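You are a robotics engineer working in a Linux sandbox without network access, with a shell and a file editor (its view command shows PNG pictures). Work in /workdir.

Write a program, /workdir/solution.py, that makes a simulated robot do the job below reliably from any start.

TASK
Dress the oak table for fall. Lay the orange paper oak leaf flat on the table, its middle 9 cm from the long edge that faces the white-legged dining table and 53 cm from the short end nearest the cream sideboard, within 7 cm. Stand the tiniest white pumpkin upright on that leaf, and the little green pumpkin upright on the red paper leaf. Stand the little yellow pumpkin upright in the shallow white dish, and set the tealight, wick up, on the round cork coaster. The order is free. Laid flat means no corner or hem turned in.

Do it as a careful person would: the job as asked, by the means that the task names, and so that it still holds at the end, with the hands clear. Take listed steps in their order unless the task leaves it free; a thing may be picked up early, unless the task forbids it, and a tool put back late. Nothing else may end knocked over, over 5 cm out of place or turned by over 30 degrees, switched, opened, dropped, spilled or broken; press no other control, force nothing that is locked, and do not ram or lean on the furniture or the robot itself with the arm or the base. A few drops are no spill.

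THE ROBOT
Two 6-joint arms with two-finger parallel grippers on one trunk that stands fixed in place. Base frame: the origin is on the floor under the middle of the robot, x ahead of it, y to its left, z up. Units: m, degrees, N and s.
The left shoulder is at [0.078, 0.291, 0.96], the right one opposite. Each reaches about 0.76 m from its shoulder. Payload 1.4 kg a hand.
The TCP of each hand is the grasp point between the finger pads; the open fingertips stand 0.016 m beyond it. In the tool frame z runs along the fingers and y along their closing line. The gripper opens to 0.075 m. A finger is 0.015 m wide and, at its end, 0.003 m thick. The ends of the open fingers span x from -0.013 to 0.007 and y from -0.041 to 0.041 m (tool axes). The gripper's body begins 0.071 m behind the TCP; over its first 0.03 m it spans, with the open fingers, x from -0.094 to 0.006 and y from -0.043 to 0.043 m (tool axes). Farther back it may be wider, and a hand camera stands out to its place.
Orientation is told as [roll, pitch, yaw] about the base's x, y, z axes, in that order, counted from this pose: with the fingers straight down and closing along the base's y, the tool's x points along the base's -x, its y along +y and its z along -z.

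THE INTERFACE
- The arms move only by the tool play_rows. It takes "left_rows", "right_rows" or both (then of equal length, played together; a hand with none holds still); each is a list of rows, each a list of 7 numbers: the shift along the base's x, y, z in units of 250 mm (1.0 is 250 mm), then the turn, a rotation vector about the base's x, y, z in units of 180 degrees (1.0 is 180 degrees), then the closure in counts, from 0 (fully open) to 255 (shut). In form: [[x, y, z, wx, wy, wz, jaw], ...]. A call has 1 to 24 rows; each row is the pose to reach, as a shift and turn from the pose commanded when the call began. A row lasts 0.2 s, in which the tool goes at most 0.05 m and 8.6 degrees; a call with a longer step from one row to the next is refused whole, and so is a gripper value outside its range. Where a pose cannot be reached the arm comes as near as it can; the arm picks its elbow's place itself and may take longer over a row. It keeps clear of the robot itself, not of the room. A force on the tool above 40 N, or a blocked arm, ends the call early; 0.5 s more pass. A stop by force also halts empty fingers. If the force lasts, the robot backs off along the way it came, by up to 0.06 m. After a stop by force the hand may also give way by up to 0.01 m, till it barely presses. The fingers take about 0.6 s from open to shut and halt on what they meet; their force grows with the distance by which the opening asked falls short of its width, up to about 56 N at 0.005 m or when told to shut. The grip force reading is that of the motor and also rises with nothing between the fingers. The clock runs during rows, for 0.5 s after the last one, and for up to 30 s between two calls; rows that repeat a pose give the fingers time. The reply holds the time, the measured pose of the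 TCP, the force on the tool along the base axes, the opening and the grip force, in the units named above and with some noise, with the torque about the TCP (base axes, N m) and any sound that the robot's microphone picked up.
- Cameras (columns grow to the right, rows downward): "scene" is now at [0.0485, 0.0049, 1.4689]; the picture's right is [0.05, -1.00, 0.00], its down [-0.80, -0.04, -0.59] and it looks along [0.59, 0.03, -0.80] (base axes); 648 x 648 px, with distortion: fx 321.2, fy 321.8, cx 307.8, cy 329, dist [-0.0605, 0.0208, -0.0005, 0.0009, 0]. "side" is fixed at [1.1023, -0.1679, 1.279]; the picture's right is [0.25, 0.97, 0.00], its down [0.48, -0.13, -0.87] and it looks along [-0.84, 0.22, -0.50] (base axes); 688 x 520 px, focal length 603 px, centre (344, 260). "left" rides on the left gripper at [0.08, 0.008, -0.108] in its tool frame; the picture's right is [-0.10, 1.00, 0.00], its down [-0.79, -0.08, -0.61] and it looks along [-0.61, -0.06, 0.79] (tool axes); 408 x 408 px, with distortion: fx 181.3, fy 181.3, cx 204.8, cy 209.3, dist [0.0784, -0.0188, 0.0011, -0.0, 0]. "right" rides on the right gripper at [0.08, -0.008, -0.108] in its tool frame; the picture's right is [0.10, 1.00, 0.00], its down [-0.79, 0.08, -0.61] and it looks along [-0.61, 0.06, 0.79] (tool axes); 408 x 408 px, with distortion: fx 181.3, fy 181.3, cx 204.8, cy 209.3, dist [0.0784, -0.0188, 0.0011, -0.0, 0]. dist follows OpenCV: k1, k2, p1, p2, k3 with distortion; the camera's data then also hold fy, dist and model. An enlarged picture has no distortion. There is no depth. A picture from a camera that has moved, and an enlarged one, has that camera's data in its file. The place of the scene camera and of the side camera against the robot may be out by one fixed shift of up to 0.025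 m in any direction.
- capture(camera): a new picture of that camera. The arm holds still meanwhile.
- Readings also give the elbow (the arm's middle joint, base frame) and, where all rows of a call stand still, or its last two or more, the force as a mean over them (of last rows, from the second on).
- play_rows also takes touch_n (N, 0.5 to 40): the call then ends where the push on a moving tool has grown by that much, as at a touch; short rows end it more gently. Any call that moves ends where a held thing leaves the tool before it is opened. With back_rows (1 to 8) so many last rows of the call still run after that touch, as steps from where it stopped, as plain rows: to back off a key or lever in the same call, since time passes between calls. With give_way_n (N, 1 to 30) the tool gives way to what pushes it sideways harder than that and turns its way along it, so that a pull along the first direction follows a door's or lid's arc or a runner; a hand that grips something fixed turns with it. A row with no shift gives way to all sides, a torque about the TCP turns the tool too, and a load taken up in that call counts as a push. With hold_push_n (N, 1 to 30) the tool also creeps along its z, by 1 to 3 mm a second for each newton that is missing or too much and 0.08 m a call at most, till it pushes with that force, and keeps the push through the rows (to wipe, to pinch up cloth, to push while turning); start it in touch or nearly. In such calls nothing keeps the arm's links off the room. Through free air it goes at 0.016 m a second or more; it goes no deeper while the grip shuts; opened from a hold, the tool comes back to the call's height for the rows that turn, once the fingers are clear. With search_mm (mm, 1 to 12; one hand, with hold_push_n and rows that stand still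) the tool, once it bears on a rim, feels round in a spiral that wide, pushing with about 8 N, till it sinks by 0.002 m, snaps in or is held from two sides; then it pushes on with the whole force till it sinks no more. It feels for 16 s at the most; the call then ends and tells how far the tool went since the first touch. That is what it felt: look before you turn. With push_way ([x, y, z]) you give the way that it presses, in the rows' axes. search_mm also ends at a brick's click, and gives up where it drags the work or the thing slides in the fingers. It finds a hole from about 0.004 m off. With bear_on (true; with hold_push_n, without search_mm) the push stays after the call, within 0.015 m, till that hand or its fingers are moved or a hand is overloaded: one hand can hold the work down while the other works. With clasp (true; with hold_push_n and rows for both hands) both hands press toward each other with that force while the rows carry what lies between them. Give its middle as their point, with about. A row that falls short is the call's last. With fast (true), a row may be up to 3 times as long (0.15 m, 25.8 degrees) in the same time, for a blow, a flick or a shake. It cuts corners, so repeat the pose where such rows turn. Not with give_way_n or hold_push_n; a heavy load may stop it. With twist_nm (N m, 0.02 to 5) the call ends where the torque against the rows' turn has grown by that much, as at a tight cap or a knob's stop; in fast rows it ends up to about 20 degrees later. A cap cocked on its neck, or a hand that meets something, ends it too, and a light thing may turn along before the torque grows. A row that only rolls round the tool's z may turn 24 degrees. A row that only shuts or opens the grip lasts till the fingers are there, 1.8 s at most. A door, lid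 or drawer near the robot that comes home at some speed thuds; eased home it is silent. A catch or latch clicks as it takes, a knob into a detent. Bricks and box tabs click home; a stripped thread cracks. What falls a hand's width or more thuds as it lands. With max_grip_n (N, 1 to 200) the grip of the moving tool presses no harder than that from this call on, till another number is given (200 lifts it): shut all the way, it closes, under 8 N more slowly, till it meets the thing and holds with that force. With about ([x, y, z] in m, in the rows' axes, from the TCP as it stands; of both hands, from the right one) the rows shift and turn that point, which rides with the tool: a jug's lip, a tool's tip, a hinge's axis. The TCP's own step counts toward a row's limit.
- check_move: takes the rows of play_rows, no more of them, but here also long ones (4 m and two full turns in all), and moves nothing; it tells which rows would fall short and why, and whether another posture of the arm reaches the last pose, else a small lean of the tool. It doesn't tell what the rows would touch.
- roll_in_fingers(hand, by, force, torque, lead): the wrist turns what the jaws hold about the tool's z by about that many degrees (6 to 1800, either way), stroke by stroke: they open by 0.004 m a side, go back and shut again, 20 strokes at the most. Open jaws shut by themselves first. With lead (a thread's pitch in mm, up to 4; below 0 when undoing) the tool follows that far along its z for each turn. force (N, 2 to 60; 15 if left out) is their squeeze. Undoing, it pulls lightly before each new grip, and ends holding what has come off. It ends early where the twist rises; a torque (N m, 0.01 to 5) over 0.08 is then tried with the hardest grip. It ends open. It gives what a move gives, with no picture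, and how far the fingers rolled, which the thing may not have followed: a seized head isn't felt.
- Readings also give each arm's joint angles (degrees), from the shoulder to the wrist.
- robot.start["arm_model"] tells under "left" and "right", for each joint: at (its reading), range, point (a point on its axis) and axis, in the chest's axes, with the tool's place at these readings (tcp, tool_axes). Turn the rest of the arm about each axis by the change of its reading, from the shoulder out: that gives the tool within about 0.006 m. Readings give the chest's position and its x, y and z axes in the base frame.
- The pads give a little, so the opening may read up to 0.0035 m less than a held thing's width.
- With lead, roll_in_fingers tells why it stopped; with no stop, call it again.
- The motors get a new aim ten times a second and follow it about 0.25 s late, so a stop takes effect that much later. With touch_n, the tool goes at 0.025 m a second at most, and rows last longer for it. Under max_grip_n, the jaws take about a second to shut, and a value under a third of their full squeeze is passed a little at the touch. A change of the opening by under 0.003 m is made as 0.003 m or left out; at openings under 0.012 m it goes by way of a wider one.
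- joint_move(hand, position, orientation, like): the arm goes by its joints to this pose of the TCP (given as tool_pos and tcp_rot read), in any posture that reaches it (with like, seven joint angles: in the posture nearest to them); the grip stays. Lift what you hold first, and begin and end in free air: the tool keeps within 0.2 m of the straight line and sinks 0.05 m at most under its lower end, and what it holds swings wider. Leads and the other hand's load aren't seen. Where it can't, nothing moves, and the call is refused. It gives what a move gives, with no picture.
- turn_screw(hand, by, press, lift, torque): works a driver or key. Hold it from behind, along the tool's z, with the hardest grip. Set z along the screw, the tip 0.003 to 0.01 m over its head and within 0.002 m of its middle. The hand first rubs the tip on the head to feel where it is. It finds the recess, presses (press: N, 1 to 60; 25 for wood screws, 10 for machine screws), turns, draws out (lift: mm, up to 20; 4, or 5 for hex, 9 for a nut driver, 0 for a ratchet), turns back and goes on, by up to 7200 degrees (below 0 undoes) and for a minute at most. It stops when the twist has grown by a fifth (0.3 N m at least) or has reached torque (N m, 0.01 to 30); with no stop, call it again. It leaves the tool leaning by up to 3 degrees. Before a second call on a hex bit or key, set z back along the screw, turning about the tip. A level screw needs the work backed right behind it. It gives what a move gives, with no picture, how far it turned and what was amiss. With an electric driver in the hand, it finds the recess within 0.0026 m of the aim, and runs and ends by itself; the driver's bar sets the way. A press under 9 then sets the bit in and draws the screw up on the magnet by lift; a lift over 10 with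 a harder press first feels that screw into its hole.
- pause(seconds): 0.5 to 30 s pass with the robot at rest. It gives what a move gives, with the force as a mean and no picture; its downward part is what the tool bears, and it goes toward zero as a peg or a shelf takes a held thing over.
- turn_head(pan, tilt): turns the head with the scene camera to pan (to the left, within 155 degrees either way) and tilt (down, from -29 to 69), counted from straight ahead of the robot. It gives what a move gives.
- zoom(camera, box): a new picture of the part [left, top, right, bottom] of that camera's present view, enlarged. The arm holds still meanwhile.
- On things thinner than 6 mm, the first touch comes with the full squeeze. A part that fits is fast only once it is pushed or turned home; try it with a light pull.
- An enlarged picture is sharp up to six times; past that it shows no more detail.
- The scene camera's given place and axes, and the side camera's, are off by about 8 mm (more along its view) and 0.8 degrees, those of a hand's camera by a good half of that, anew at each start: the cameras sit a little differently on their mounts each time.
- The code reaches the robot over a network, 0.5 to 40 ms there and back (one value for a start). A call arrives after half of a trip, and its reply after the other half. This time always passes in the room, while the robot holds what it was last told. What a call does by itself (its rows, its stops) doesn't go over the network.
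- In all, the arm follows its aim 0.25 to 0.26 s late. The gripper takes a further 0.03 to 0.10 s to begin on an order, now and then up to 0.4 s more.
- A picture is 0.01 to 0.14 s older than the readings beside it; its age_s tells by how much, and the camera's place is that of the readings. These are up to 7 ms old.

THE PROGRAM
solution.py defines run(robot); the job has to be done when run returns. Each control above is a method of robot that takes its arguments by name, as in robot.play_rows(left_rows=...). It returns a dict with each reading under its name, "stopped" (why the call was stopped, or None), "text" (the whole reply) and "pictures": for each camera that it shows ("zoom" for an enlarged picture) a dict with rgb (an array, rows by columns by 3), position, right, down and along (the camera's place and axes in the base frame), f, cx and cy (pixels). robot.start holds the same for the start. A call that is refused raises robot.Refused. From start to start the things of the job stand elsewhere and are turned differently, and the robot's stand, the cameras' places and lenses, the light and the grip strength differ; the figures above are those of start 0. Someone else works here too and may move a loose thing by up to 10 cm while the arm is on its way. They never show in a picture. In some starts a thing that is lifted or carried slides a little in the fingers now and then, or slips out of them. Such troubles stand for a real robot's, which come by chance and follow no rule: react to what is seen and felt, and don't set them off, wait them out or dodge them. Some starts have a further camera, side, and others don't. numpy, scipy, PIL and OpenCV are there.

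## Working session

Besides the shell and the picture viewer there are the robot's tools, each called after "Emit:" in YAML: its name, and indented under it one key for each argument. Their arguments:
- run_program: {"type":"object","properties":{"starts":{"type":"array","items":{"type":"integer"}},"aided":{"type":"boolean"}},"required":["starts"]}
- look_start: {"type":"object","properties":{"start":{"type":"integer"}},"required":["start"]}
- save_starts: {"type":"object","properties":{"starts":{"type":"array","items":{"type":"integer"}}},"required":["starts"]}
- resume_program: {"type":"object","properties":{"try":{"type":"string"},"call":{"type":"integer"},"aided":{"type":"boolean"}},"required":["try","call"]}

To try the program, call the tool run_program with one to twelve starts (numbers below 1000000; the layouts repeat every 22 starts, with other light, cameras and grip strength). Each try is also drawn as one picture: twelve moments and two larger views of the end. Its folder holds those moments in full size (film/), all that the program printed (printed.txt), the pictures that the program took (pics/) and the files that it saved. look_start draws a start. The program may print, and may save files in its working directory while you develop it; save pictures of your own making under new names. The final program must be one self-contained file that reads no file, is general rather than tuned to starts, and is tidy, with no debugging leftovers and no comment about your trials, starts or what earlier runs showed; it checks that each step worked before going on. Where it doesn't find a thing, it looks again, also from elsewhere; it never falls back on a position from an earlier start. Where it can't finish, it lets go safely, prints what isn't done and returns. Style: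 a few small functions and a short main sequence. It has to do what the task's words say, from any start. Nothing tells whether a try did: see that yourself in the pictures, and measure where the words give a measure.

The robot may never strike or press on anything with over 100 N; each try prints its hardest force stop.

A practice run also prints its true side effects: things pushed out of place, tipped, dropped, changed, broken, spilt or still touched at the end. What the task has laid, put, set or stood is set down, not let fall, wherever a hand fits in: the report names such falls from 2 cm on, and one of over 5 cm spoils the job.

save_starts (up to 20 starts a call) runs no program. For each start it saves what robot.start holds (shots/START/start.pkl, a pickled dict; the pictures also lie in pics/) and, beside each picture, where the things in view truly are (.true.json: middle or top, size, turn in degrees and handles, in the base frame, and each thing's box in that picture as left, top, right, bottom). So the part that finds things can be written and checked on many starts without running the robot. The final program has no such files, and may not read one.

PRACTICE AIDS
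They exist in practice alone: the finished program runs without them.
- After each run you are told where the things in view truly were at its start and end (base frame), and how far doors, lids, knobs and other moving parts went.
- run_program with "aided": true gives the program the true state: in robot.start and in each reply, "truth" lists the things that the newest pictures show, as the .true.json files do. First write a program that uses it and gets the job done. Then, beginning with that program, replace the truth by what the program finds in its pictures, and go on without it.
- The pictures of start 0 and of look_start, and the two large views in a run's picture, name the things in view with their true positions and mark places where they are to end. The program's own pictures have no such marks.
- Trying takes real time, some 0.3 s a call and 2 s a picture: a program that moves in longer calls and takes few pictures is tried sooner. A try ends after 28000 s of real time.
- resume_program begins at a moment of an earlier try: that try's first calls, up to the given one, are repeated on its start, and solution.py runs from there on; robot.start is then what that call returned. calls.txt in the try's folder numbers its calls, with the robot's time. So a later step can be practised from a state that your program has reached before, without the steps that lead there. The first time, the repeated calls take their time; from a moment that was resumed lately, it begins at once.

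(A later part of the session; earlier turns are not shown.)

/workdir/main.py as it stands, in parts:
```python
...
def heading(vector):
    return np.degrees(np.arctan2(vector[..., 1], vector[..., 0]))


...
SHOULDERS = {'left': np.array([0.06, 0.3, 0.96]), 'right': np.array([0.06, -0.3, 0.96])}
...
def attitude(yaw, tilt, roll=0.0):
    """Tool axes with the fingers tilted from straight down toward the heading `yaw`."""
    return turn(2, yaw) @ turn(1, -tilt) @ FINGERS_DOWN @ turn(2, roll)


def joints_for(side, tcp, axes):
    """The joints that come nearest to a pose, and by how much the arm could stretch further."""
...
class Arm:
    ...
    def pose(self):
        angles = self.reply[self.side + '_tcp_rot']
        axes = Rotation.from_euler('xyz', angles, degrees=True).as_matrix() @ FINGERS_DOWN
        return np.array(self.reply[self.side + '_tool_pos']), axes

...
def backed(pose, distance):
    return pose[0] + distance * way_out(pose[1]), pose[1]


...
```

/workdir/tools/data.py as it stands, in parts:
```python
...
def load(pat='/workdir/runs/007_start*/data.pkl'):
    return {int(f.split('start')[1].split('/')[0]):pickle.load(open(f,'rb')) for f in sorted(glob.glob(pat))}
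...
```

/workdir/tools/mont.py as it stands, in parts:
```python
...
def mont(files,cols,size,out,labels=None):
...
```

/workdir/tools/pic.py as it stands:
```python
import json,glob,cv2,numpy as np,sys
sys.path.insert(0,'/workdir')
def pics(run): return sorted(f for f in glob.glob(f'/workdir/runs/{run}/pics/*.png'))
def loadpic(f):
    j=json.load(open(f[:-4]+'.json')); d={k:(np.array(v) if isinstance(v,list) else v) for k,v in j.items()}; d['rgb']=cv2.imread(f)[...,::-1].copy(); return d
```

```bash
cd /workdir/tools; python3 - <<'E'
from pic import *; from mont import mont
def hand(run):
    return [f for f in pics(run) if 'zoom' in f and json.load(open(f[:-4]+'.json'))['position'][2]<1.4]
a=hand('012_start10'); b=hand('012_start15'); c=hand('012_start19'); d=hand('012_start36')
mont([a[-1],d[0],d[2],c[0],c[2],b[-3],b[-2],b[-1]],4,450,'../view/a.png')
E
sed -n 26,32p ../runs/012_start19/calls.txt | cut -c1-200; python3 - <<'E'
import sys; sys.path.insert(0,'/workdir')
import main as M, numpy as np
p=np.array([0.296,0.394,0.799]); pose=M.backed((p,M.attitude(M.heading(p-M.SHOULDERS['left']),30.0)),0.11); print(M.joints_for('left',*pose),pose[0]+pose[1]@[.085,0,-.115])
E
```

```text
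26 37.7 s zoom
27 43.3 s play_rows
28 44.2 s play_rows
29 44.3 s zoom
30 44.3 s zoom
(array([ 2.17176438e+01, -3.30194322e+01,  1.49148022e+02,  3.38714105e+01,
       -3.13441814e-15,  4.20318470e-15]), np.float64(0.31677089464477015)) [0.12820793 0.32716757 0.95432606]
```

View /workdir/view/a.png

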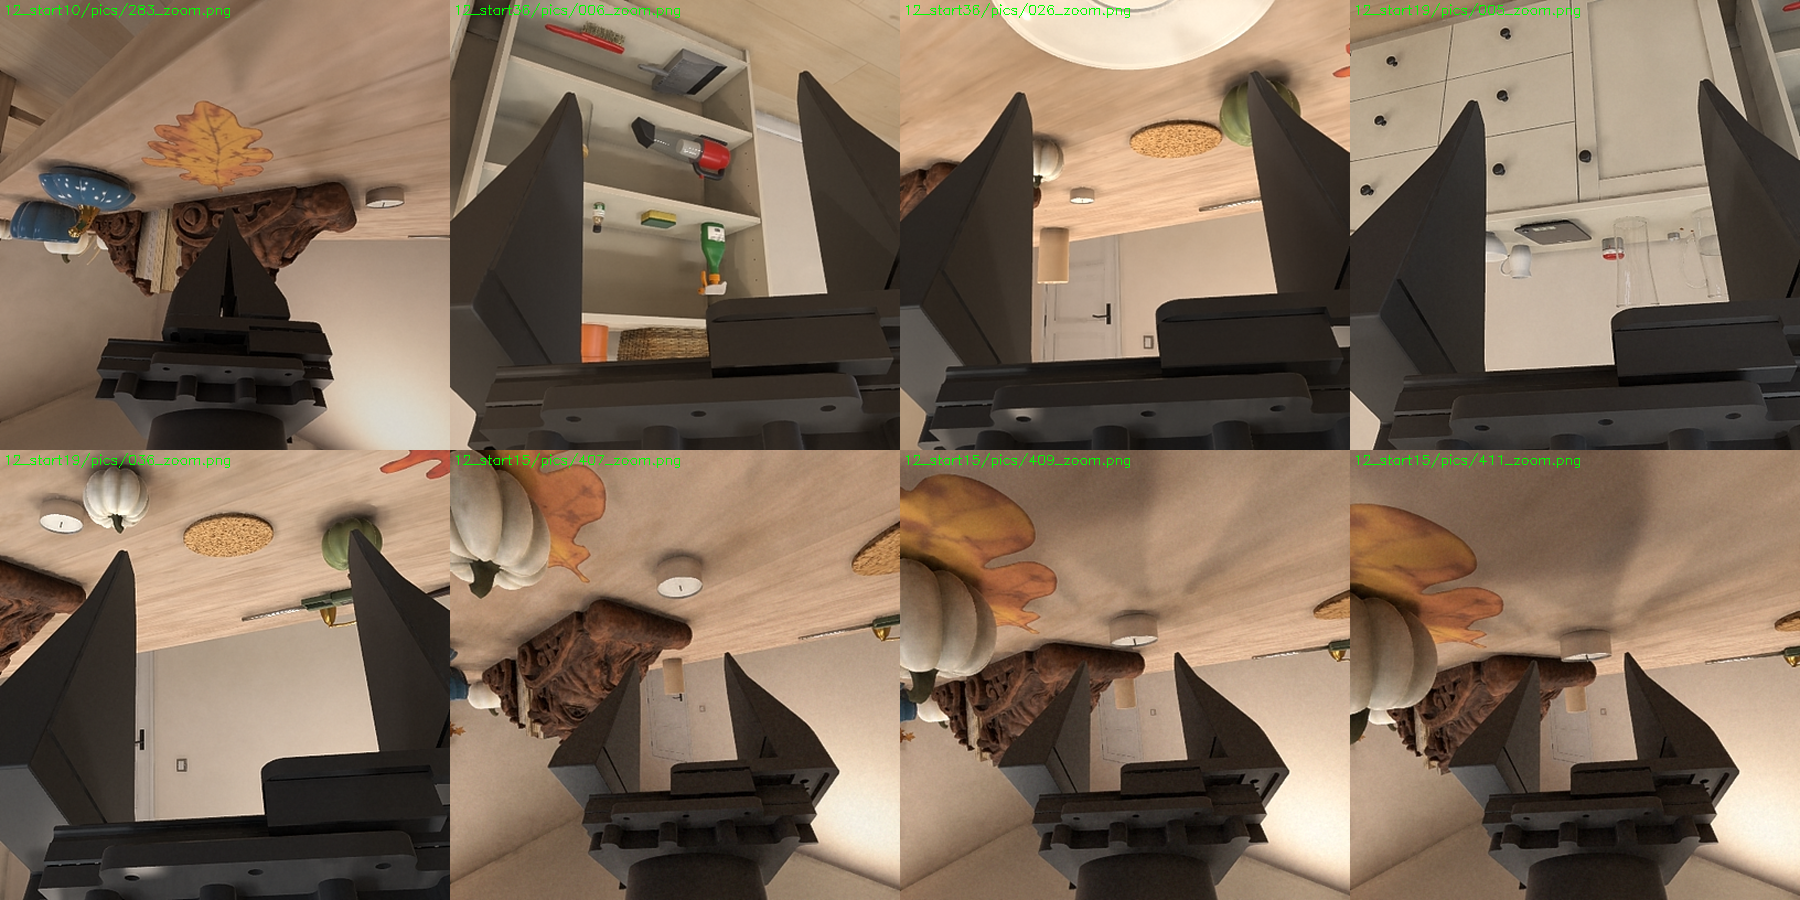

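```bash
cd /workdir && cat build.sh && sed -n 1,330p main.py
```

```text
#!/bin/sh
cd /workdir; if [ "$1" = clean ]; then cp main.py solution.py; else cat main.py debug.py > solution.py; fi; python3 -m py_compile solution.py
"""Dresses the oak table for fall.

The head camera surveys the table, the next job within reach is planned round the other things,
and a hand camera guides the last centimetres. The next survey shows whether the job has held;
if it has not, it is planned anew. Lengths are in metres, angles in degrees.
"""
from collections import namedtuple

import cv2
import numpy as np
from numpy.linalg import norm
from scipy import ndimage
from scipy.optimize import least_squares
from scipy.spatial import cKDTree
from scipy.spatial.transform import Rotation

# ------------------------------------------------------------------ the job

TABLE, TABLE_DEPTH = 0.78, 0.80
LEAF_FROM_EDGE, LEAF_FROM_END = 0.09, 0.53
UP = np.array([0.0, 0.0, 1.0])

# A thing's outline is a spheroid (radius, half its depth) whose middle is `level` over its foot.
Kind = namedtuple('Kind', 'colour radius depth level height')
KINDS = {
    'yellow pumpkin': Kind('yellow', 0.0335, 0.0275, 0.027, 0.062),
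    'green pumpkin': Kind('green', 0.0315, 0.027, 0.026, 0.066),
    'white pumpkin': Kind('white', 0.026, 0.021, 0.021, 0.052),
    'tealight': Kind('white', 0.0185, 0.001, 0.015, 0.017),
    'dish': Kind('white', 0.0745, 0.002, 0.019, 0.020),
    'coaster': Kind('cork', 0.05, 0.003, 0.004, 0.006),
    'oak leaf': Kind('orange', 0.065, 0, 0, 0),
    'red leaf': Kind('red', 0.065, 0, 0, 0),
}
SOLIDS = ('tealight', 'white pumpkin', 'green pumpkin', 'yellow pumpkin')

# Where a thing belongs, how high that seat is, how far off its middle the thing may be aimed
# and within what distance it counts as in place. Far jobs come first, while the way is free.
Job = namedtuple('Job', 'base seat slack within')
JOBS = {
    'tealight': Job('coaster', 0.006, 0.020, 0.030),
    'green pumpkin': Job('red leaf', 0.0, 0.016, 0.030),
    'oak leaf': Job('leaf spot', 0.0, 0.036, 0.050),
    'white pumpkin': Job('oak leaf', 0.0, 0.016, 0.030),
    'yellow pumpkin': Job('dish', 0.006, 0.004, 0.025),
}


class Trouble(Exception):
    """A step has not gone as planned; the hand is empty."""


def flat(vector):
    return vector * (1 - UP)


def unit(vector):
    return vector / np.maximum(norm(vector, axis=-1, keepdims=True), 1e-9)


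def heading(vector):
    return np.degrees(np.arctan2(vector[..., 1], vector[..., 0]))


# ------------------------------------------------------------------ the arms
# Joints: azimuth, shoulder, elbow, wrist pitch, wrist sway, roll.

SHOULDERS = {'left': np.array([0.06, 0.3, 0.96]), 'right': np.array([0.06, -0.3, 0.96])}
OFFSET, UPPER_ARM, FOREARM, WRIST_LINK, STRAIGHT = 0.02, 0.264, 0.2522, 0.074, 13.76
SPAN = 0.513
WRIST = np.array([-0.044, 0, -0.1663])
FINGERS_DOWN = np.diag([-1.0, 1.0, -1.0])
JOINT_LOW = np.array([-140, -84, 0, -84, -84, -114])
JOINT_HIGH = np.array([140, 114, 170, 84, 84, 114])
FOLDED = np.array([0.0, -10, 95, 70, 0, 0])
OPEN, GRIP_FORCE = 0.075, 10
FRICTION = np.array([0.2, 0.7, 0.45, 0.42, 0.25, 0.25])


def turn(axis, degrees):
    cos, sin = np.cos(np.radians(degrees)), np.sin(np.radians(degrees))
    matrix, i, j = np.zeros(np.shape(cos) + (3, 3)), (axis + 1) % 3, (axis + 2) % 3
    matrix[..., axis, axis], matrix[..., i, i], matrix[..., j, j] = 1, cos, cos
    matrix[..., j, i], matrix[..., i, j] = sin, -sin
    return matrix


def attitude(yaw, tilt, roll=0.0):
    """Tool axes with the fingers tilted from straight down toward the heading `yaw`."""
    return turn(2, yaw) @ turn(1, -tilt) @ FINGERS_DOWN @ turn(2, roll)


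def joints_for(side, tcp, axes):
    """The joints that come nearest to a pose, and by how much the arm could stretch further."""
    wrist = tcp + axes @ WRIST - SHOULDERS[side]
    azimuth = heading(wrist)
    local = turn(2, -azimuth) @ axes
    pitch = np.arctan2(-local[..., 2, 2], local[..., 0, 2])
    out = norm(wrist[..., :2], axis=-1) - OFFSET - WRIST_LINK * np.cos(pitch)
    up = wrist[..., 2] + WRIST_LINK * np.sin(pitch)
    span = np.clip(np.hypot(out, up), 0.1, SPAN)
    bend = np.arccos((span ** 2 - UPPER_ARM ** 2 - FOREARM ** 2) / (2 * UPPER_ARM * FOREARM))
    shoulder = np.arctan2(out, up) - np.arcsin(FOREARM * np.sin(bend) / span)
    elbow = bend + np.radians(STRAIGHT)
    rest = [shoulder, elbow, pitch + np.pi / 2 - shoulder - elbow,
            np.arcsin(np.clip(local[..., 1, 2], -1, 1)),
            np.arctan2(local[..., 1, 0], local[..., 1, 1])]
    return np.stack([azimuth, *np.degrees(rest)], -1), SPAN - np.hypot(out, up)


def links(side, joints):
    """The places of the elbow, the pitch joint and the wrist."""
    azimuth, shoulder, elbow, pitch = np.moveaxis(joints, -1, 0)[:4]
    plane = turn(2, azimuth)
    places = [SHOULDERS[side] + OFFSET * plane[..., 0]]
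    for length, lean in ((UPPER_ARM, shoulder), (FOREARM, shoulder + elbow - STRAIGHT),
                         (WRIST_LINK, shoulder + elbow + pitch)):
        places.append(places[-1] + length * (plane @ turn(1, lean))[..., 2])
    return places[1:]


def pose_of(side, joints):
    axes = (turn(2, joints[..., 0]) @ turn(1, joints[..., 1:4].sum(-1) - 90)
            @ turn(2, joints[..., 4]) @ turn(1, 90) @ turn(2, joints[..., 5]))
    return links(side, joints)[-1] - axes @ WRIST, axes


def between(start, end, count=12):
    """Poses along the straight way from one pose to another."""
    share = np.linspace(0, 1, count)[:, None]
    swing = Rotation.from_matrix(end[1] @ start[1].T).as_rotvec()
    return (start[0] + share * (end[0] - start[0]),
            Rotation.from_rotvec(share * swing).as_matrix() @ start[1])


class Arm:
    """One arm. Its aim leads each joint by that joint's friction, which it learns as it moves."""

    def __init__(self, robot, side):
        self.robot, self.side, self.reply = robot, side, robot.start
        self.aim, self.wanted, self.opening = self.pose(), self.joints(), OPEN
        self.friction, self.mount_errors = FRICTION.copy(), []

    def pose(self):
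        angles = self.reply[self.side + '_tcp_rot']
        axes = Rotation.from_euler('xyz', angles, degrees=True).as_matrix() @ FINGERS_DOWN
        return np.array(self.reply[self.side + '_tool_pos']), axes

    def joints(self):
        return joints_for(self.side, *self.pose())[0]

    def width(self):
        return self.reply[self.side + '_width']

    def play(self, aims, **options):
        for first in range(0, len(aims), 24):
            tcp, axes = pose_of(self.side, aims[first:first + 24])
            swing = Rotation.from_matrix(axes @ self.aim[1].T).as_rotvec() / np.pi
            rows = np.c_[(tcp - self.aim[0]) / 0.25, swing].tolist()
            options[self.side + '_rows'] = [row + [round(255 * (1 - self.opening / OPEN))] for row in rows]
            self.reply, self.aim = self.robot.play_rows(**options), (tcp[-1], axes[-1])
            if self.reply['stopped']:
                reason = self.reply['stopped']
                self.regain_aim()
                raise Trouble(f'the {self.side} arm was stopped: {reason}')

    def regain_aim(self):
        """Commands the present pose outright, for when the one that rows count from is unknown."""
        self.wanted = np.clip(self.joints(), JOINT_LOW, JOINT_HIGH)
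        self.aim = pose_of(self.side, self.wanted)
        angles = Rotation.from_matrix(self.aim[1] @ FINGERS_DOWN).as_euler('xyz', degrees=True)
        self.reply = self.robot.joint_move(hand=self.side, position=self.aim[0].tolist(),
                                           orientation=angles.tolist())

    def follow(self, waypoints, stride=0.03, free=True):
        """Goes through joint postures, by at most `stride` a row; not `free` means near a touch."""
        corners = np.clip([self.joints() if free else self.wanted, *waypoints], JOINT_LOW - 3, JOINT_HIGH + 3)
        fine = np.concatenate([np.linspace(a, b, 10) for a, b in zip(corners, corners[1:])])
        tcp, axes = pose_of(self.side, fine)
        swings = Rotation.from_matrix(axes[1:] @ axes[:-1].transpose(0, 2, 1)).magnitude()
        rows = np.r_[0, np.maximum(norm(np.diff(tcp, axis=0), axis=1) / stride,
                                   np.degrees(swings) / 5.0).cumsum()]
        marks = np.linspace(0, rows[-1], int(rows[-1]) + 2)
        path = np.transpose([np.interp(marks, rows, joint) for joint in fine.T])
        ways = np.clip(np.diff(path, axis=0) / 0.06, -1, 1)
        self.wanted = path[-1]
        self.play(path[1:] + self.friction * ways)
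        if free:
            short = np.clip(self.wanted - self.joints(), -0.5, 0.5) * np.trunc(ways[-1])
            self.friction = np.clip(self.friction + 0.3 * short, FRICTION / 2, 1.6 * FRICTION)

    def line(self, *poses, stride=0.03, free=True):
        start = self.pose() if free else pose_of(self.side, self.wanted)
        legs = [joints_for(self.side, *between(a, b))[0][1:] for a, b in zip((start, *poses), poses)]
        self.follow(np.concatenate(legs), stride, free)

    def feel_down(self, depth, step=0.003):
        """Sinks in small steps until the hand is held up; says whether it was."""
        tcp, axes = pose_of(self.side, self.wanted)
        lags = [self.pose()[0][2] - tcp[2]]
        for sunk in np.arange(step, depth + step, step):
            self.line((tcp - sunk * UP, axes), free=False)
            lags.append(self.pose()[0][2] - (tcp[2] - sunk))
            if len(lags) > 2 and lags[-1] - lags[-3] > 1.4 * step and lags[-1] > step:
                return True
        return False

    def set_fingers(self, opening):
        """Eases the aim to where the arm is, then moves the fingers."""
        self.wanted = self.joints()
        self.play(self.wanted[None])
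        self.opening = opening
        self.play(self.wanted[None], max_grip_n=GRIP_FORCE)

    def holds(self):
        return self.opening == 0 and self.width() > 0.02

    def unfold(self, tcp, axes):
        """Swings round folded, then comes down on a pose from above."""
        above = joints_for(self.side, tcp + 0.05 * UP, axes)[0]
        self.follow([np.r_[above[0], FOLDED[1:]], above, joints_for(self.side, tcp, axes)[0]])

    def park(self):
        """Sets down what it still holds, rises, folds and swings out of the head camera's view."""
        if self.holds():
            self.feel_down(0.15)
            self.set_fingers(OPEN)
        tcp, axes = self.pose()
        above = joints_for(self.side, *between((tcp, axes), (tcp + max(TABLE + 0.17 - tcp[2], 0) * UP, axes)))[0]
        aside = 125 * np.sign(SHOULDERS[self.side][1])
        self.follow([*above, np.r_[above[-1, 0], FOLDED[1:]], np.r_[aside, FOLDED[1:]]])

    def picture(self, box=(0, 0, 408, 408)):
        return self.robot.zoom(camera=self.side, box=list(box))['pictures']['zoom']

    def check_camera(self):
        """Measures how the camera sits on its mount by the open fingertips."""
        error = mount_error(self.picture((104, 150, 304, 350)), *self.pose(), self.width())
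        if error is not None:
            self.mount_errors.append(error)

    def look(self):
        picture, (tcp, axes) = self.picture(), self.pose()
        error = np.median(self.mount_errors, 0) if self.mount_errors else np.zeros(3)
        return View(picture, axes @ error, tcp)


# ------------------------------------------------------------------ seeing
# Colours are log(R/G), log(G/B) and log brightness, less those of the table's wood.
# Each has a rule for its pixels, its typical hue and how far a patch may be from that.

COLOURS = {
    'white': (lambda a, b, v: (a + 0.6 * b < -0.075) & (b < 0.04) & (a > -0.3) & (v > -0.6),
              (-0.12, -0.09), 0.09),
    'green': (lambda a, b, v: (a - 0.5 * b < -0.13) & (b > 0.05) & (v > -1.3), (-0.18, 0.23), 0.12),
    'yellow': (lambda a, b, v: (b > 0.25) & (a < 0.12 + 0.15 * b) & (a > -0.05), (0.09, 0.72), 0.22),
    'cork': (lambda a, b, v: (b + 0.5 * a > 0.16) & (a > -0.02) & (a < 0.28) & (v > -0.8),
             (0.08, 0.28), 0.08),
    'orange': (lambda a, b, v: (a + 0.5 * b > 0.18) & (a < 0.34) & (v > -0.6), (0.2, 0.29), 0.1),
    'red': (lambda a, b, v: (a > 0.3) & (v > -0.8), (0.54, 0.18), 0.18),
}
Sighting = namedtuple('Sighting', 'quality place')


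def disc(size):
    return cv2.getStructuringElement(cv2.MORPH_ELLIPSE, (size, size))


def pieces(mask):
    count, labels, stats, _ = cv2.connectedComponentsWithStats(cv2.morphologyEx(mask, cv2.MORPH_OPEN, disc(3)))
    return [labels == i for i in range(1, count) if stats[i, cv2.CC_STAT_AREA] > 25]


def local_mean(image, mask):
    weight = np.float32(mask)[..., None]
    return cv2.blur(image * weight, (15, 15)) / (cv2.blur(weight, (15, 15))[..., None] + 1e-6)


def outline_of(mask):
    contours = cv2.findContours(mask.astype(np.uint8), cv2.RETR_EXTERNAL, cv2.CHAIN_APPROX_NONE)[0]
    return max(contours, key=len)[:, 0]


class Camera:
    """The geometry of an undistorted picture whose stated place is out by `shift`."""

    def __init__(self, picture, shift=0):
        self.eye = np.array(picture['position']) + shift
        self.axes = np.array([picture['right'], picture['down'], picture['along']])
        self.focal, self.centre = picture['f'], np.array([picture['cx'], picture['cy']])

    def rays(self, pixels):
        slopes = (pixels - self.centre) / self.focal
        return unit(np.concatenate([slopes, np.ones_like(slopes[..., :1])], -1) @ self.axes)

    def on_plane(self, pixels, height=TABLE):
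        rays = self.rays(pixels)
        return self.eye + rays * (height - self.eye[2]) / np.minimum(rays[..., 2:], -1e-3)

    def project(self, points):
        local = (points - self.eye) @ self.axes.T
        return self.centre + self.focal * local[..., :2] / np.maximum(local[..., 2:], 1e-3)

    def sample(self, image, points, outside):
        pixels = self.project(points).astype(np.float32)
        return cv2.remap(image, pixels, None, cv2.INTER_LINEAR, borderValue=(outside,) * 3)


class View(Camera):
    """A picture with its colours set against the wood that shows round a given point."""

    def __init__(self, picture, shift, around):
        super().__init__(picture, shift)
        log = np.log(cv2.GaussianBlur(picture['rgb'].astype(np.float32), (0, 0), 0.8) + 4)
        a, b, v = log[..., 0] - log[..., 1], log[..., 1] - log[..., 2], log.mean(2)
        ground = self.on_plane(np.dstack(np.indices(a.shape)[::-1]))
        wood = ((norm(flat(ground - around), axis=2) < 0.3) & (v > 4.1)
                & (a > 0.08) & (a < 0.3) & (b > 0.06) & (b < 0.35))
        self.tone = np.dstack([a, b, v])
        self.tone -= np.median(self.tone[wood], 0) if wood.any() else np.float32([0.19, 0.19, 5])
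        robot = (self.tone[..., 2] < -0.9) & (self.tone[..., 1] < 0)
        self.blind = np.pad(cv2.dilate(robot.astype(np.uint8), disc(7))[2:-2, 2:-2], 2,
                            constant_values=1)

    def patches(self, colour):
        """Masks of a colour, each reaching to where the hue is halfway to that of its surroundings."""
        rule, typical, tolerance = COLOURS[colour]
        hue, mask = self.tone[..., :2], rule(*self.tone.transpose(2, 0, 1)).astype(np.uint8)
        mask = sum((patch for patch in pieces(mask) if norm(np.median(hue[patch], 0) - typical) < tolerance),
                   np.zeros_like(mask))
```

```bash
cd /workdir && sed -n 330,640p main.py
```

```text
                   np.zeros_like(mask))
        wide = cv2.dilate(mask, disc(7))
        own, other = (norm(hue - local_mean(hue, part), axis=2) for part in (mask, 1 - wide))
        return pieces(mask | wide & (own < other))

    def find(self, name, height_doubt=0.001):
        """All that looks like the thing, the best first."""
        kind, patches = KINDS[name], self.patches(KINDS[name].colour)
        if kind.height:
            found = [each for patch in patches for each in self.fit_round(patch, kind, height_doubt)]
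        else:
            found = self.fit_leaves(patches, kind)
        return sorted(found, key=lambda sighting: -sighting.quality)

    def fit_leaves(self, patches, kind):
        """A leaf is the hull of a large patch and the small ones near it, since it may be covered."""
        edges = [self.on_plane(outline_of(patch))[:, :2].astype(np.float32) for patch in patches]
        for edge in (edge for edge in edges if 0.0015 < cv2.contourArea(edge) < 0.016):
            near = [other for other in edges if norm(other - edge.mean(0), axis=1).max() < 0.13]
            hull = cv2.moments(cv2.convexHull(np.concatenate([edge, *near])))
            middle = np.array([hull['m10'] / hull['m00'], hull['m01'] / hull['m00'], TABLE])
            yield Sighting(1 - 2 * abs(np.sqrt(hull['m00'] / np.pi) / kind.radius - 1), middle)

    def fit_round(self, patch, kind, height_doubt):
        """Fits the kind's outline to a patch; the quality is the share of it that is seen."""
        patch = ndimage.binary_fill_holes(cv2.morphologyEx(patch.astype(np.uint8), cv2.MORPH_CLOSE, disc(5)))
        edge = outline_of(patch)
        edge = edge[self.blind[edge[:, 1], edge[:, 0]] == 0]
        inside = cv2.distanceTransform(np.pad(patch, 1).astype(np.uint8), cv2.DIST_L2, 5)[1:-1, 1:-1].copy()
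        height, stretch = TABLE + kind.level, np.array([1, 1, kind.radius / kind.depth])
        rays, tolerance = unit(self.rays(edge) * stretch), 0.06 * kind.radius

        def misses(place, rays):
            return (norm(np.cross((place - self.eye) * stretch, rays), axis=1) - kind.radius) / tolerance

        for _ in range(3):
            _, thickness, _, pixel = cv2.minMaxLoc(inside)
            cv2.circle(inside, pixel, int(thickness * 1.3), 0, -1)
            place = self.on_plane(np.array(pixel), height)
            if not max(3.5, 0.2 * self.focal * kind.radius / norm(place - self.eye)) < thickness:
                continue
            for gate in (8, 3.3):
                near = rays[abs(misses(place, rays)) < gate]
                if len(near) >= 15:
                    place = least_squares(
                        lambda p: np.r_[misses(p, near), np.full(10, 0.3 * (p[2] - height) / height_doubt)],
                        place, loss='soft_l1', x_scale=0.01).x
            spokes = edge[abs(misses(place, rays)) < 1.6] - self.project(place)
            if abs(place[2] - height) < 0.012 + 2 * height_doubt:
                yield Sighting(len(set(heading(spokes) // 15)) / 24, place)

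    def spot(self, name, expected, within, quality=0.5, height_doubt=0.006):
        """The thing's place if it shows near where it is expected, else None."""
        for sighting in self.find(name, height_doubt):
            if sighting.quality >= quality and norm(flat(sighting.place - expected)) < within:
                return sighting.place
        return None


def mount_error(picture, tcp, axes, width):
    """The camera's shift, in tool axes, that puts the fingertips where they show; or None."""
    camera = Camera(picture)
    tips = tcp + np.array([[0.004, side * (width / 2 + 0.0035), 0.016] for side in (-1, 1)]) @ axes.T
    grey = cv2.GaussianBlur(picture['rgb'].astype(np.float32), (0, 0), 0.8).mean(2)
    expected, seen, half = camera.project(tips), [], int(0.1 * camera.focal)
    for corner in np.maximum(expected.astype(int) - half, 0):
        crop = grey[corner[1]:corner[1] + 3 * half, corner[0]:corner[0] + 2 * half]
        dark, light = np.percentile(crop, 3), np.median(crop[:half // 2])
        mask = cv2.morphologyEx((crop < (dark + light) / 2).astype(np.uint8), cv2.MORPH_OPEN, disc(3))
        if light < 2 * dark or mask[0].any() or not mask.any():
            return None
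        edge = outline_of(mask)
        seen.append(corner + edge[edge[:, 1] <= edge[:, 1].min() + 1].mean(0))
    seen = np.array(seen)
    depth = (tips.mean(0) - camera.eye) @ camera.axes[2] * norm(np.diff(expected, axis=0)) / norm(np.diff(seen, axis=0))
    ray = camera.rays(seen.mean(0))
    error = (tips.mean(0) - camera.eye - ray * depth / (ray @ camera.axes[2])) @ axes
    return error if norm(error) < 0.02 else None


def table_frame(view, places):
    """The table's near left corner and its axes: inward and to the right along the long edge."""
    middle = np.r_[places.mean(0)[:2], TABLE]
    tone = view.tone * np.float32([3, 3, 1])
    tone[(view.tone[..., 2] < -0.9) | (norm(view.tone[..., :2], axis=2) > 0.15)] = np.nan

    def steps(outward, along, stretch):
        """Changes of tone across lines that lie ever further out, beyond all the things."""
        distances = ((places - middle) @ outward).max() + np.arange(0.015, 0.3, 0.002)
        tones = view.sample(tone, middle + distances[:, None, None] * outward + stretch[:, None] * along, np.nan)
        return distances[2:-2], np.clip(np.nan_to_num(tones[:-4] - tones[4:]), -0.09, 0.09).mean(1)

    edges = []
    for yaw in heading(middle) + np.arange(-70, 70):
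        inward, right = (turn(2, yaw) * [1, -1, 1]).T[:2]
        distances, change = steps(-inward, right, np.arange(-0.3, 0.7, 0.01))
        edges.append((change[:, 2].max(), distances[change[:, 2].argmax()], inward, right))
    _, to_edge, inward, right = max(edges, key=lambda edge: edge[0])
    distances, change = steps(-right, inward, np.arange(0.02, 0.6, 0.005) - to_edge)
    strength = norm(change, axis=1)
    first = np.argmax(strength > 0.5 * strength.max())
    to_end = distances[first + strength[first:first + 6].argmax()]
    return middle - to_edge * inward - to_end * right, np.array([inward, right])


def clutter_in(view, corner, axes, places):
    """Points that may be filled by things outside the job: all space that shows no bare wood.

    The carved bookend and the lid slope up from their left ends, which bounds the height there.
    """
    a, b, v = view.tone.transpose(2, 0, 1)
    mask = ((np.hypot(a, b) > 0.17) | (v < -0.75)).astype(np.uint8)
    for name, place in places.items():
        points = place + 1.25 * (shape_of(name) if name in SOLIDS else shape_of('dish') * [1, 1, 0] * KINDS[name].radius / 0.07)
        cv2.fillConvexPoly(mask, cv2.convexHull(view.project(points).astype(np.int32)), 0)
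    mask = cv2.morphologyEx(cv2.morphologyEx(mask, cv2.MORPH_OPEN, disc(3)), cv2.MORPH_CLOSE, disc(9))
    cells = corner + np.dstack(np.mgrid[0.01:0.6:0.006, 0.02:1.1:0.006]) @ axes
    filled = view.sample(mask, cells, 0) > 0
    columns = np.arange(filled.shape[1])
    run = 0.006 * (columns - np.maximum.accumulate(np.where(filled, 0, columns), axis=1))
    points = []
    for height in np.arange(0.005, 0.21, 0.01):
        filled &= (view.sample(mask, cells + height * UP, 0) > 0) & (height < 0.04 + 0.7 * run)
        points.append(cells[filled] + height * UP)
    return np.concatenate(points)


def shape_of(name):
    """Points that fill a thing, from its middle; of the dish only the rim."""
    kind = KINDS[name]
    points = np.mgrid[-0.076:0.077:0.004, -0.076:0.077:0.004, 0:0.07:0.004].reshape(3, -1).T
    points[:, 2] = kind.height - kind.level - points[:, 2]
    out, up = norm(points[:, :2], axis=1), points[:, 2]
    if 'pumpkin' in name:
        inside = (np.hypot(out / kind.radius, up / kind.depth) < 1.04) | (out < 0.007)
    else:
        inside = (out < kind.radius) & (out > kind.radius - 0.016)
    return points[inside & (up > -kind.level)]


class Scene:
    """Where the things of the job, the table and everything else on it are."""

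    def __init__(self, places, corner, axes, clutter):
        self.places, self.corner, self.axes, self.clutter = places, corner, axes, clutter

    def place(self, name):
        if name == 'leaf spot':
            return self.corner + [LEAF_FROM_EDGE, LEAF_FROM_END] @ self.axes
        return self.places[name]

    def shifted(self, by):
        places = {name: place + by for name, place in self.places.items()}
        return Scene(places, self.corner + by, self.axes, self.clutter + by)

    def changed(self, name, place):
        return Scene({**self.places, name: place}, self.corner, self.axes, self.clutter)

    def obstacles(self, but=None):
        things = [place + shape_of(name) for name, place in self.places.items()
                  if name != but and name in SOLIDS + ('dish',)]
        return cKDTree(np.concatenate([self.clutter, PLATFORM, *things]), balanced_tree=False)

    def off_base(self, name):
        """How far a thing is from where it belongs; infinite if either is not seen."""
        base = JOBS[name].base
        if name not in self.places or base not in (*self.places, 'leaf spot'):
            return np.inf
        return norm(flat(self.place(name) - self.place(base)))

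    def open_jobs(self):
        return [name for name, job in JOBS.items() if self.off_base(name) > job.within]


def best_of(sightings):
    """One place for each thing; a patch goes to the kind that it fits best."""
    places = {}
    for (quality, place), name in sorted(sightings, key=lambda each: -each[0].quality):
        taken = any(norm(flat(place - other)) < 0.03 and JOBS.get(name, JOBS['oak leaf']).base != rival
                    and JOBS.get(rival, JOBS['oak leaf']).base != name for rival, (_, other) in places.items())
        if name not in places and not taken and quality > 0.55 and norm(place[:2]) < 0.95:
            places[name] = Sighting(quality, place)
    return places


class Head:
    """The head camera, whose stated place is corrected by what the hand cameras see."""

    def __init__(self, robot):
        self.robot, self.pan = robot, robot.start['head pan, tilt'][0]
        self.shift, self.frame, self.from_hand = np.zeros(3), None, {}

    def view(self, box=(0, 0, 648, 648), aside=0):
        self.robot.turn_head(pan=self.pan + aside, tilt=54)
        picture = self.robot.zoom(camera='scene', box=[float(side) for side in box])['pictures']['zoom']
        return View(picture, self.shift, turn(2, self.pan) @ [0.55, 0, TABLE])

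    def find_things(self):
        """Looks ahead, then closer and to both sides, until all things are clearly seen."""
        sightings, wide = [], (110, 110, 538, 538)
        for box, aside in ((wide, 0), ((90, 180, 370, 460), 0), ((280, 180, 560, 460), 0), (wide, 25), (wide, -25)):
            view = self.view(box, aside)
            sightings += [(Sighting(quality - abs(aside) / 250, place), name)
                          for name in KINDS for quality, place in view.find(name)]
            best = best_of(sightings)
            if len(best) == len(KINDS) and min(quality for quality, _ in best.values()) > 0.7:
                break
        places = {name: place for name, (_, place) in best.items()}
        for name, job in JOBS.items():
            if {name, job.base} <= set(places) and norm(flat(places[name] - places[job.base])) < 0.05:
                toward_eye = view.eye - places[name]
                places[name] = places[name] + toward_eye * job.seat / toward_eye[2]
        return places

    def face_work(self):
        """Turns to the things, and measures its height over them by the size of the dish."""
        places = self.find_things()
        self.pan = float(heading(np.mean([*places.values()], 0)))
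        if 'dish' in places:
            pixel = np.clip(self.view().project(places['dish']), 75, 573)
            close = self.view([*(pixel - 75), *(pixel + 75)])
            dish = close.spot('dish', places['dish'], 0.05, 0.7, height_doubt=1.0)
            if dish is not None:
                self.shift[2] += np.clip(TABLE + KINDS['dish'].level - dish[2], -0.035, 0.035)

    def survey(self):
        """The scene as it stands, brought into line with what a hand has just seen of it."""
        places, whole = self.find_things(), self.view()
        if self.frame is None:
            corner, axes = table_frame(whole, np.array([*places.values()]))
            self.frame = corner - flat(self.shift), axes
        corner, axes = self.frame[0] + flat(self.shift), self.frame[1]
        scene = Scene(places, corner, axes, clutter_in(whole, corner, axes, places))
        for name, seen in self.from_hand.items():
            if name in places and norm(gap := flat(seen - places[name])) < 0.05:
                self.shift, scene = self.shift + gap, scene.shifted(gap)
        self.from_hand = {}
        return scene


# ------------------------------------------------------------------ planning

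PLATFORM = np.mgrid[0.035:0.156:0.01, -0.405:0.406:0.01, 0.793:0.894:0.02].reshape(3, -1).T
FINGERTIP = np.array([-0.003, 0, 0.016])
HOVER, ROOMY, TIGHT = 0.09, 0.012, 0.002

# How a hand works on a thing: the point of the tool that meets it, that point's height over the
# thing's foot, the fingers' opening and the rolls of the hand that are of use.
Hold = namedtuple('Hold', 'point height opening rolls')
# A planned step; `start` and `end` are poses of the tool, `goal` is where the thing's foot ends.
Step = namedtuple('Step', 'room action side name hold start end goal')


def grasp_of(name):
    if name == 'tealight':
        return Hold(np.array([-0.002, 0, 0.010]), 0.010, 0.06, [0])
    return Hold(np.array([-0.002, 0, 0.003]), KINDS[name].level + 0.001, OPEN, [0, -15, 15, -30, 30])


def press_of(name):
    rolls = [0] if name == 'oak leaf' else [0, -45, 45, -70, 70, -90, 90]
    return Hold(FINGERTIP, KINDS[name].height, 0, rolls)


def hand_spheres(opening):
    """The fingers, the body, the wrist and the camera as rows of x, y, z, radius in tool axes."""
    finger = [(x, out, z, radius) for z, out, radius, spread in (
        (0.013, 0.002, 0.003, (-0.010, 0.004)), (-0.003, 0.004, 0.004, (-0.014, 0.002)),
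        (-0.02, 0.006, 0.006, (-0.03, -0.015, 0)), (-0.04, 0.010, 0.009, (-0.055, -0.028, -0.003)),
        (-0.058, 0.013, 0.013, (-0.081, -0.044, -0.007))) for x in spread]
    spheres = [(x, side * (opening / 2 + out), z, radius) for x, out, z, radius in finger for side in (-1, 1)]
    spheres += [(x, y, -0.086, 0.016) for x in (-0.078, -0.044, -0.01) for y in (-0.027, 0.027)]
    spheres += [(-0.044, 0, -0.125, 0.037), (-0.044, 0, -0.166, 0.04)]
    spheres += [(x, 0, -0.12, 0.009) for x in (0.015, 0.04, 0.06)]
    return np.array(spheres + [(x, y, z, 0.012) for x, z in ((0.083, -0.112), (0.09, -0.121)) for y in (-0.01, 0.01)])


def room_at(side, tcp, axes, spheres, obstacles):
    """For each pose, the least of the gaps to the table and to obstacles and of the spare reach."""
    joints, spare = joints_for(side, tcp, axes)
    centres = tcp[:, None] + spheres[:, :3] @ axes.transpose(0, 2, 1)
    radii = spheres[:, 3] + 0.02 * norm(spheres[:, :3], axis=1)
    over_table = (centres[..., 2] - radii - TABLE)[:, spheres[:, 2] < -0.03].min(1)
    room = np.minimum(np.minimum(spare + 0.005, over_table), 2 * ROOMY)
    room[((joints < JOINT_LOW) | (joints > JOINT_HIGH)).any(1)] = -1
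    alive = room > 0
    elbow, pitch_joint, _ = links(side, joints[alive])
    forearm = pitch_joint[:, None] + np.linspace(0, 1, 6)[:, None] * (elbow - pitch_joint)[:, None]
    gaps = obstacles.query(np.concatenate([centres[alive], forearm], 1), distance_upper_bound=0.07)[0]
    room[alive] = np.minimum(room[alive], (gaps - np.r_[radii, np.full(6, 0.04)]).min(1))
    return room


def way_out(axes):
    """The direction in which a hand comes and goes: along its fingers, but steeply."""
    lean = flat(-axes[..., 2])
    lean = lean * np.minimum(1, 0.45 / np.maximum(norm(lean, axis=-1, keepdims=True), 1e-9))
    return lean + UP * np.sqrt(1 - (lean ** 2).sum(-1, keepdims=True))


def stances(side, foot, hold, obstacles):
    """Poses at a thing for all tilts, rolls and swings of the hand, with their room and merit."""
    tilt, roll, swing = np.meshgrid(np.r_[5:40:5, 40:74:2], hold.rolls, np.arange(-90, 91, 10), indexing='ij')
    axes = attitude(heading(foot - SHOULDERS[side]) + swing, tilt, roll).reshape(-1, 3, 3)
    tcp = foot + hold.height * UP - axes @ hold.point
    room, spheres = np.ones(len(tcp)), hand_spheres(hold.opening)
    for back in np.linspace(0, HOVER, 4):
        alive = room > 0
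        room[alive] = np.minimum(room[alive], room_at(
            side, (tcp + back * way_out(axes))[alive], axes[alive], spheres, obstacles))
    room = room.reshape(tilt.shape)
```

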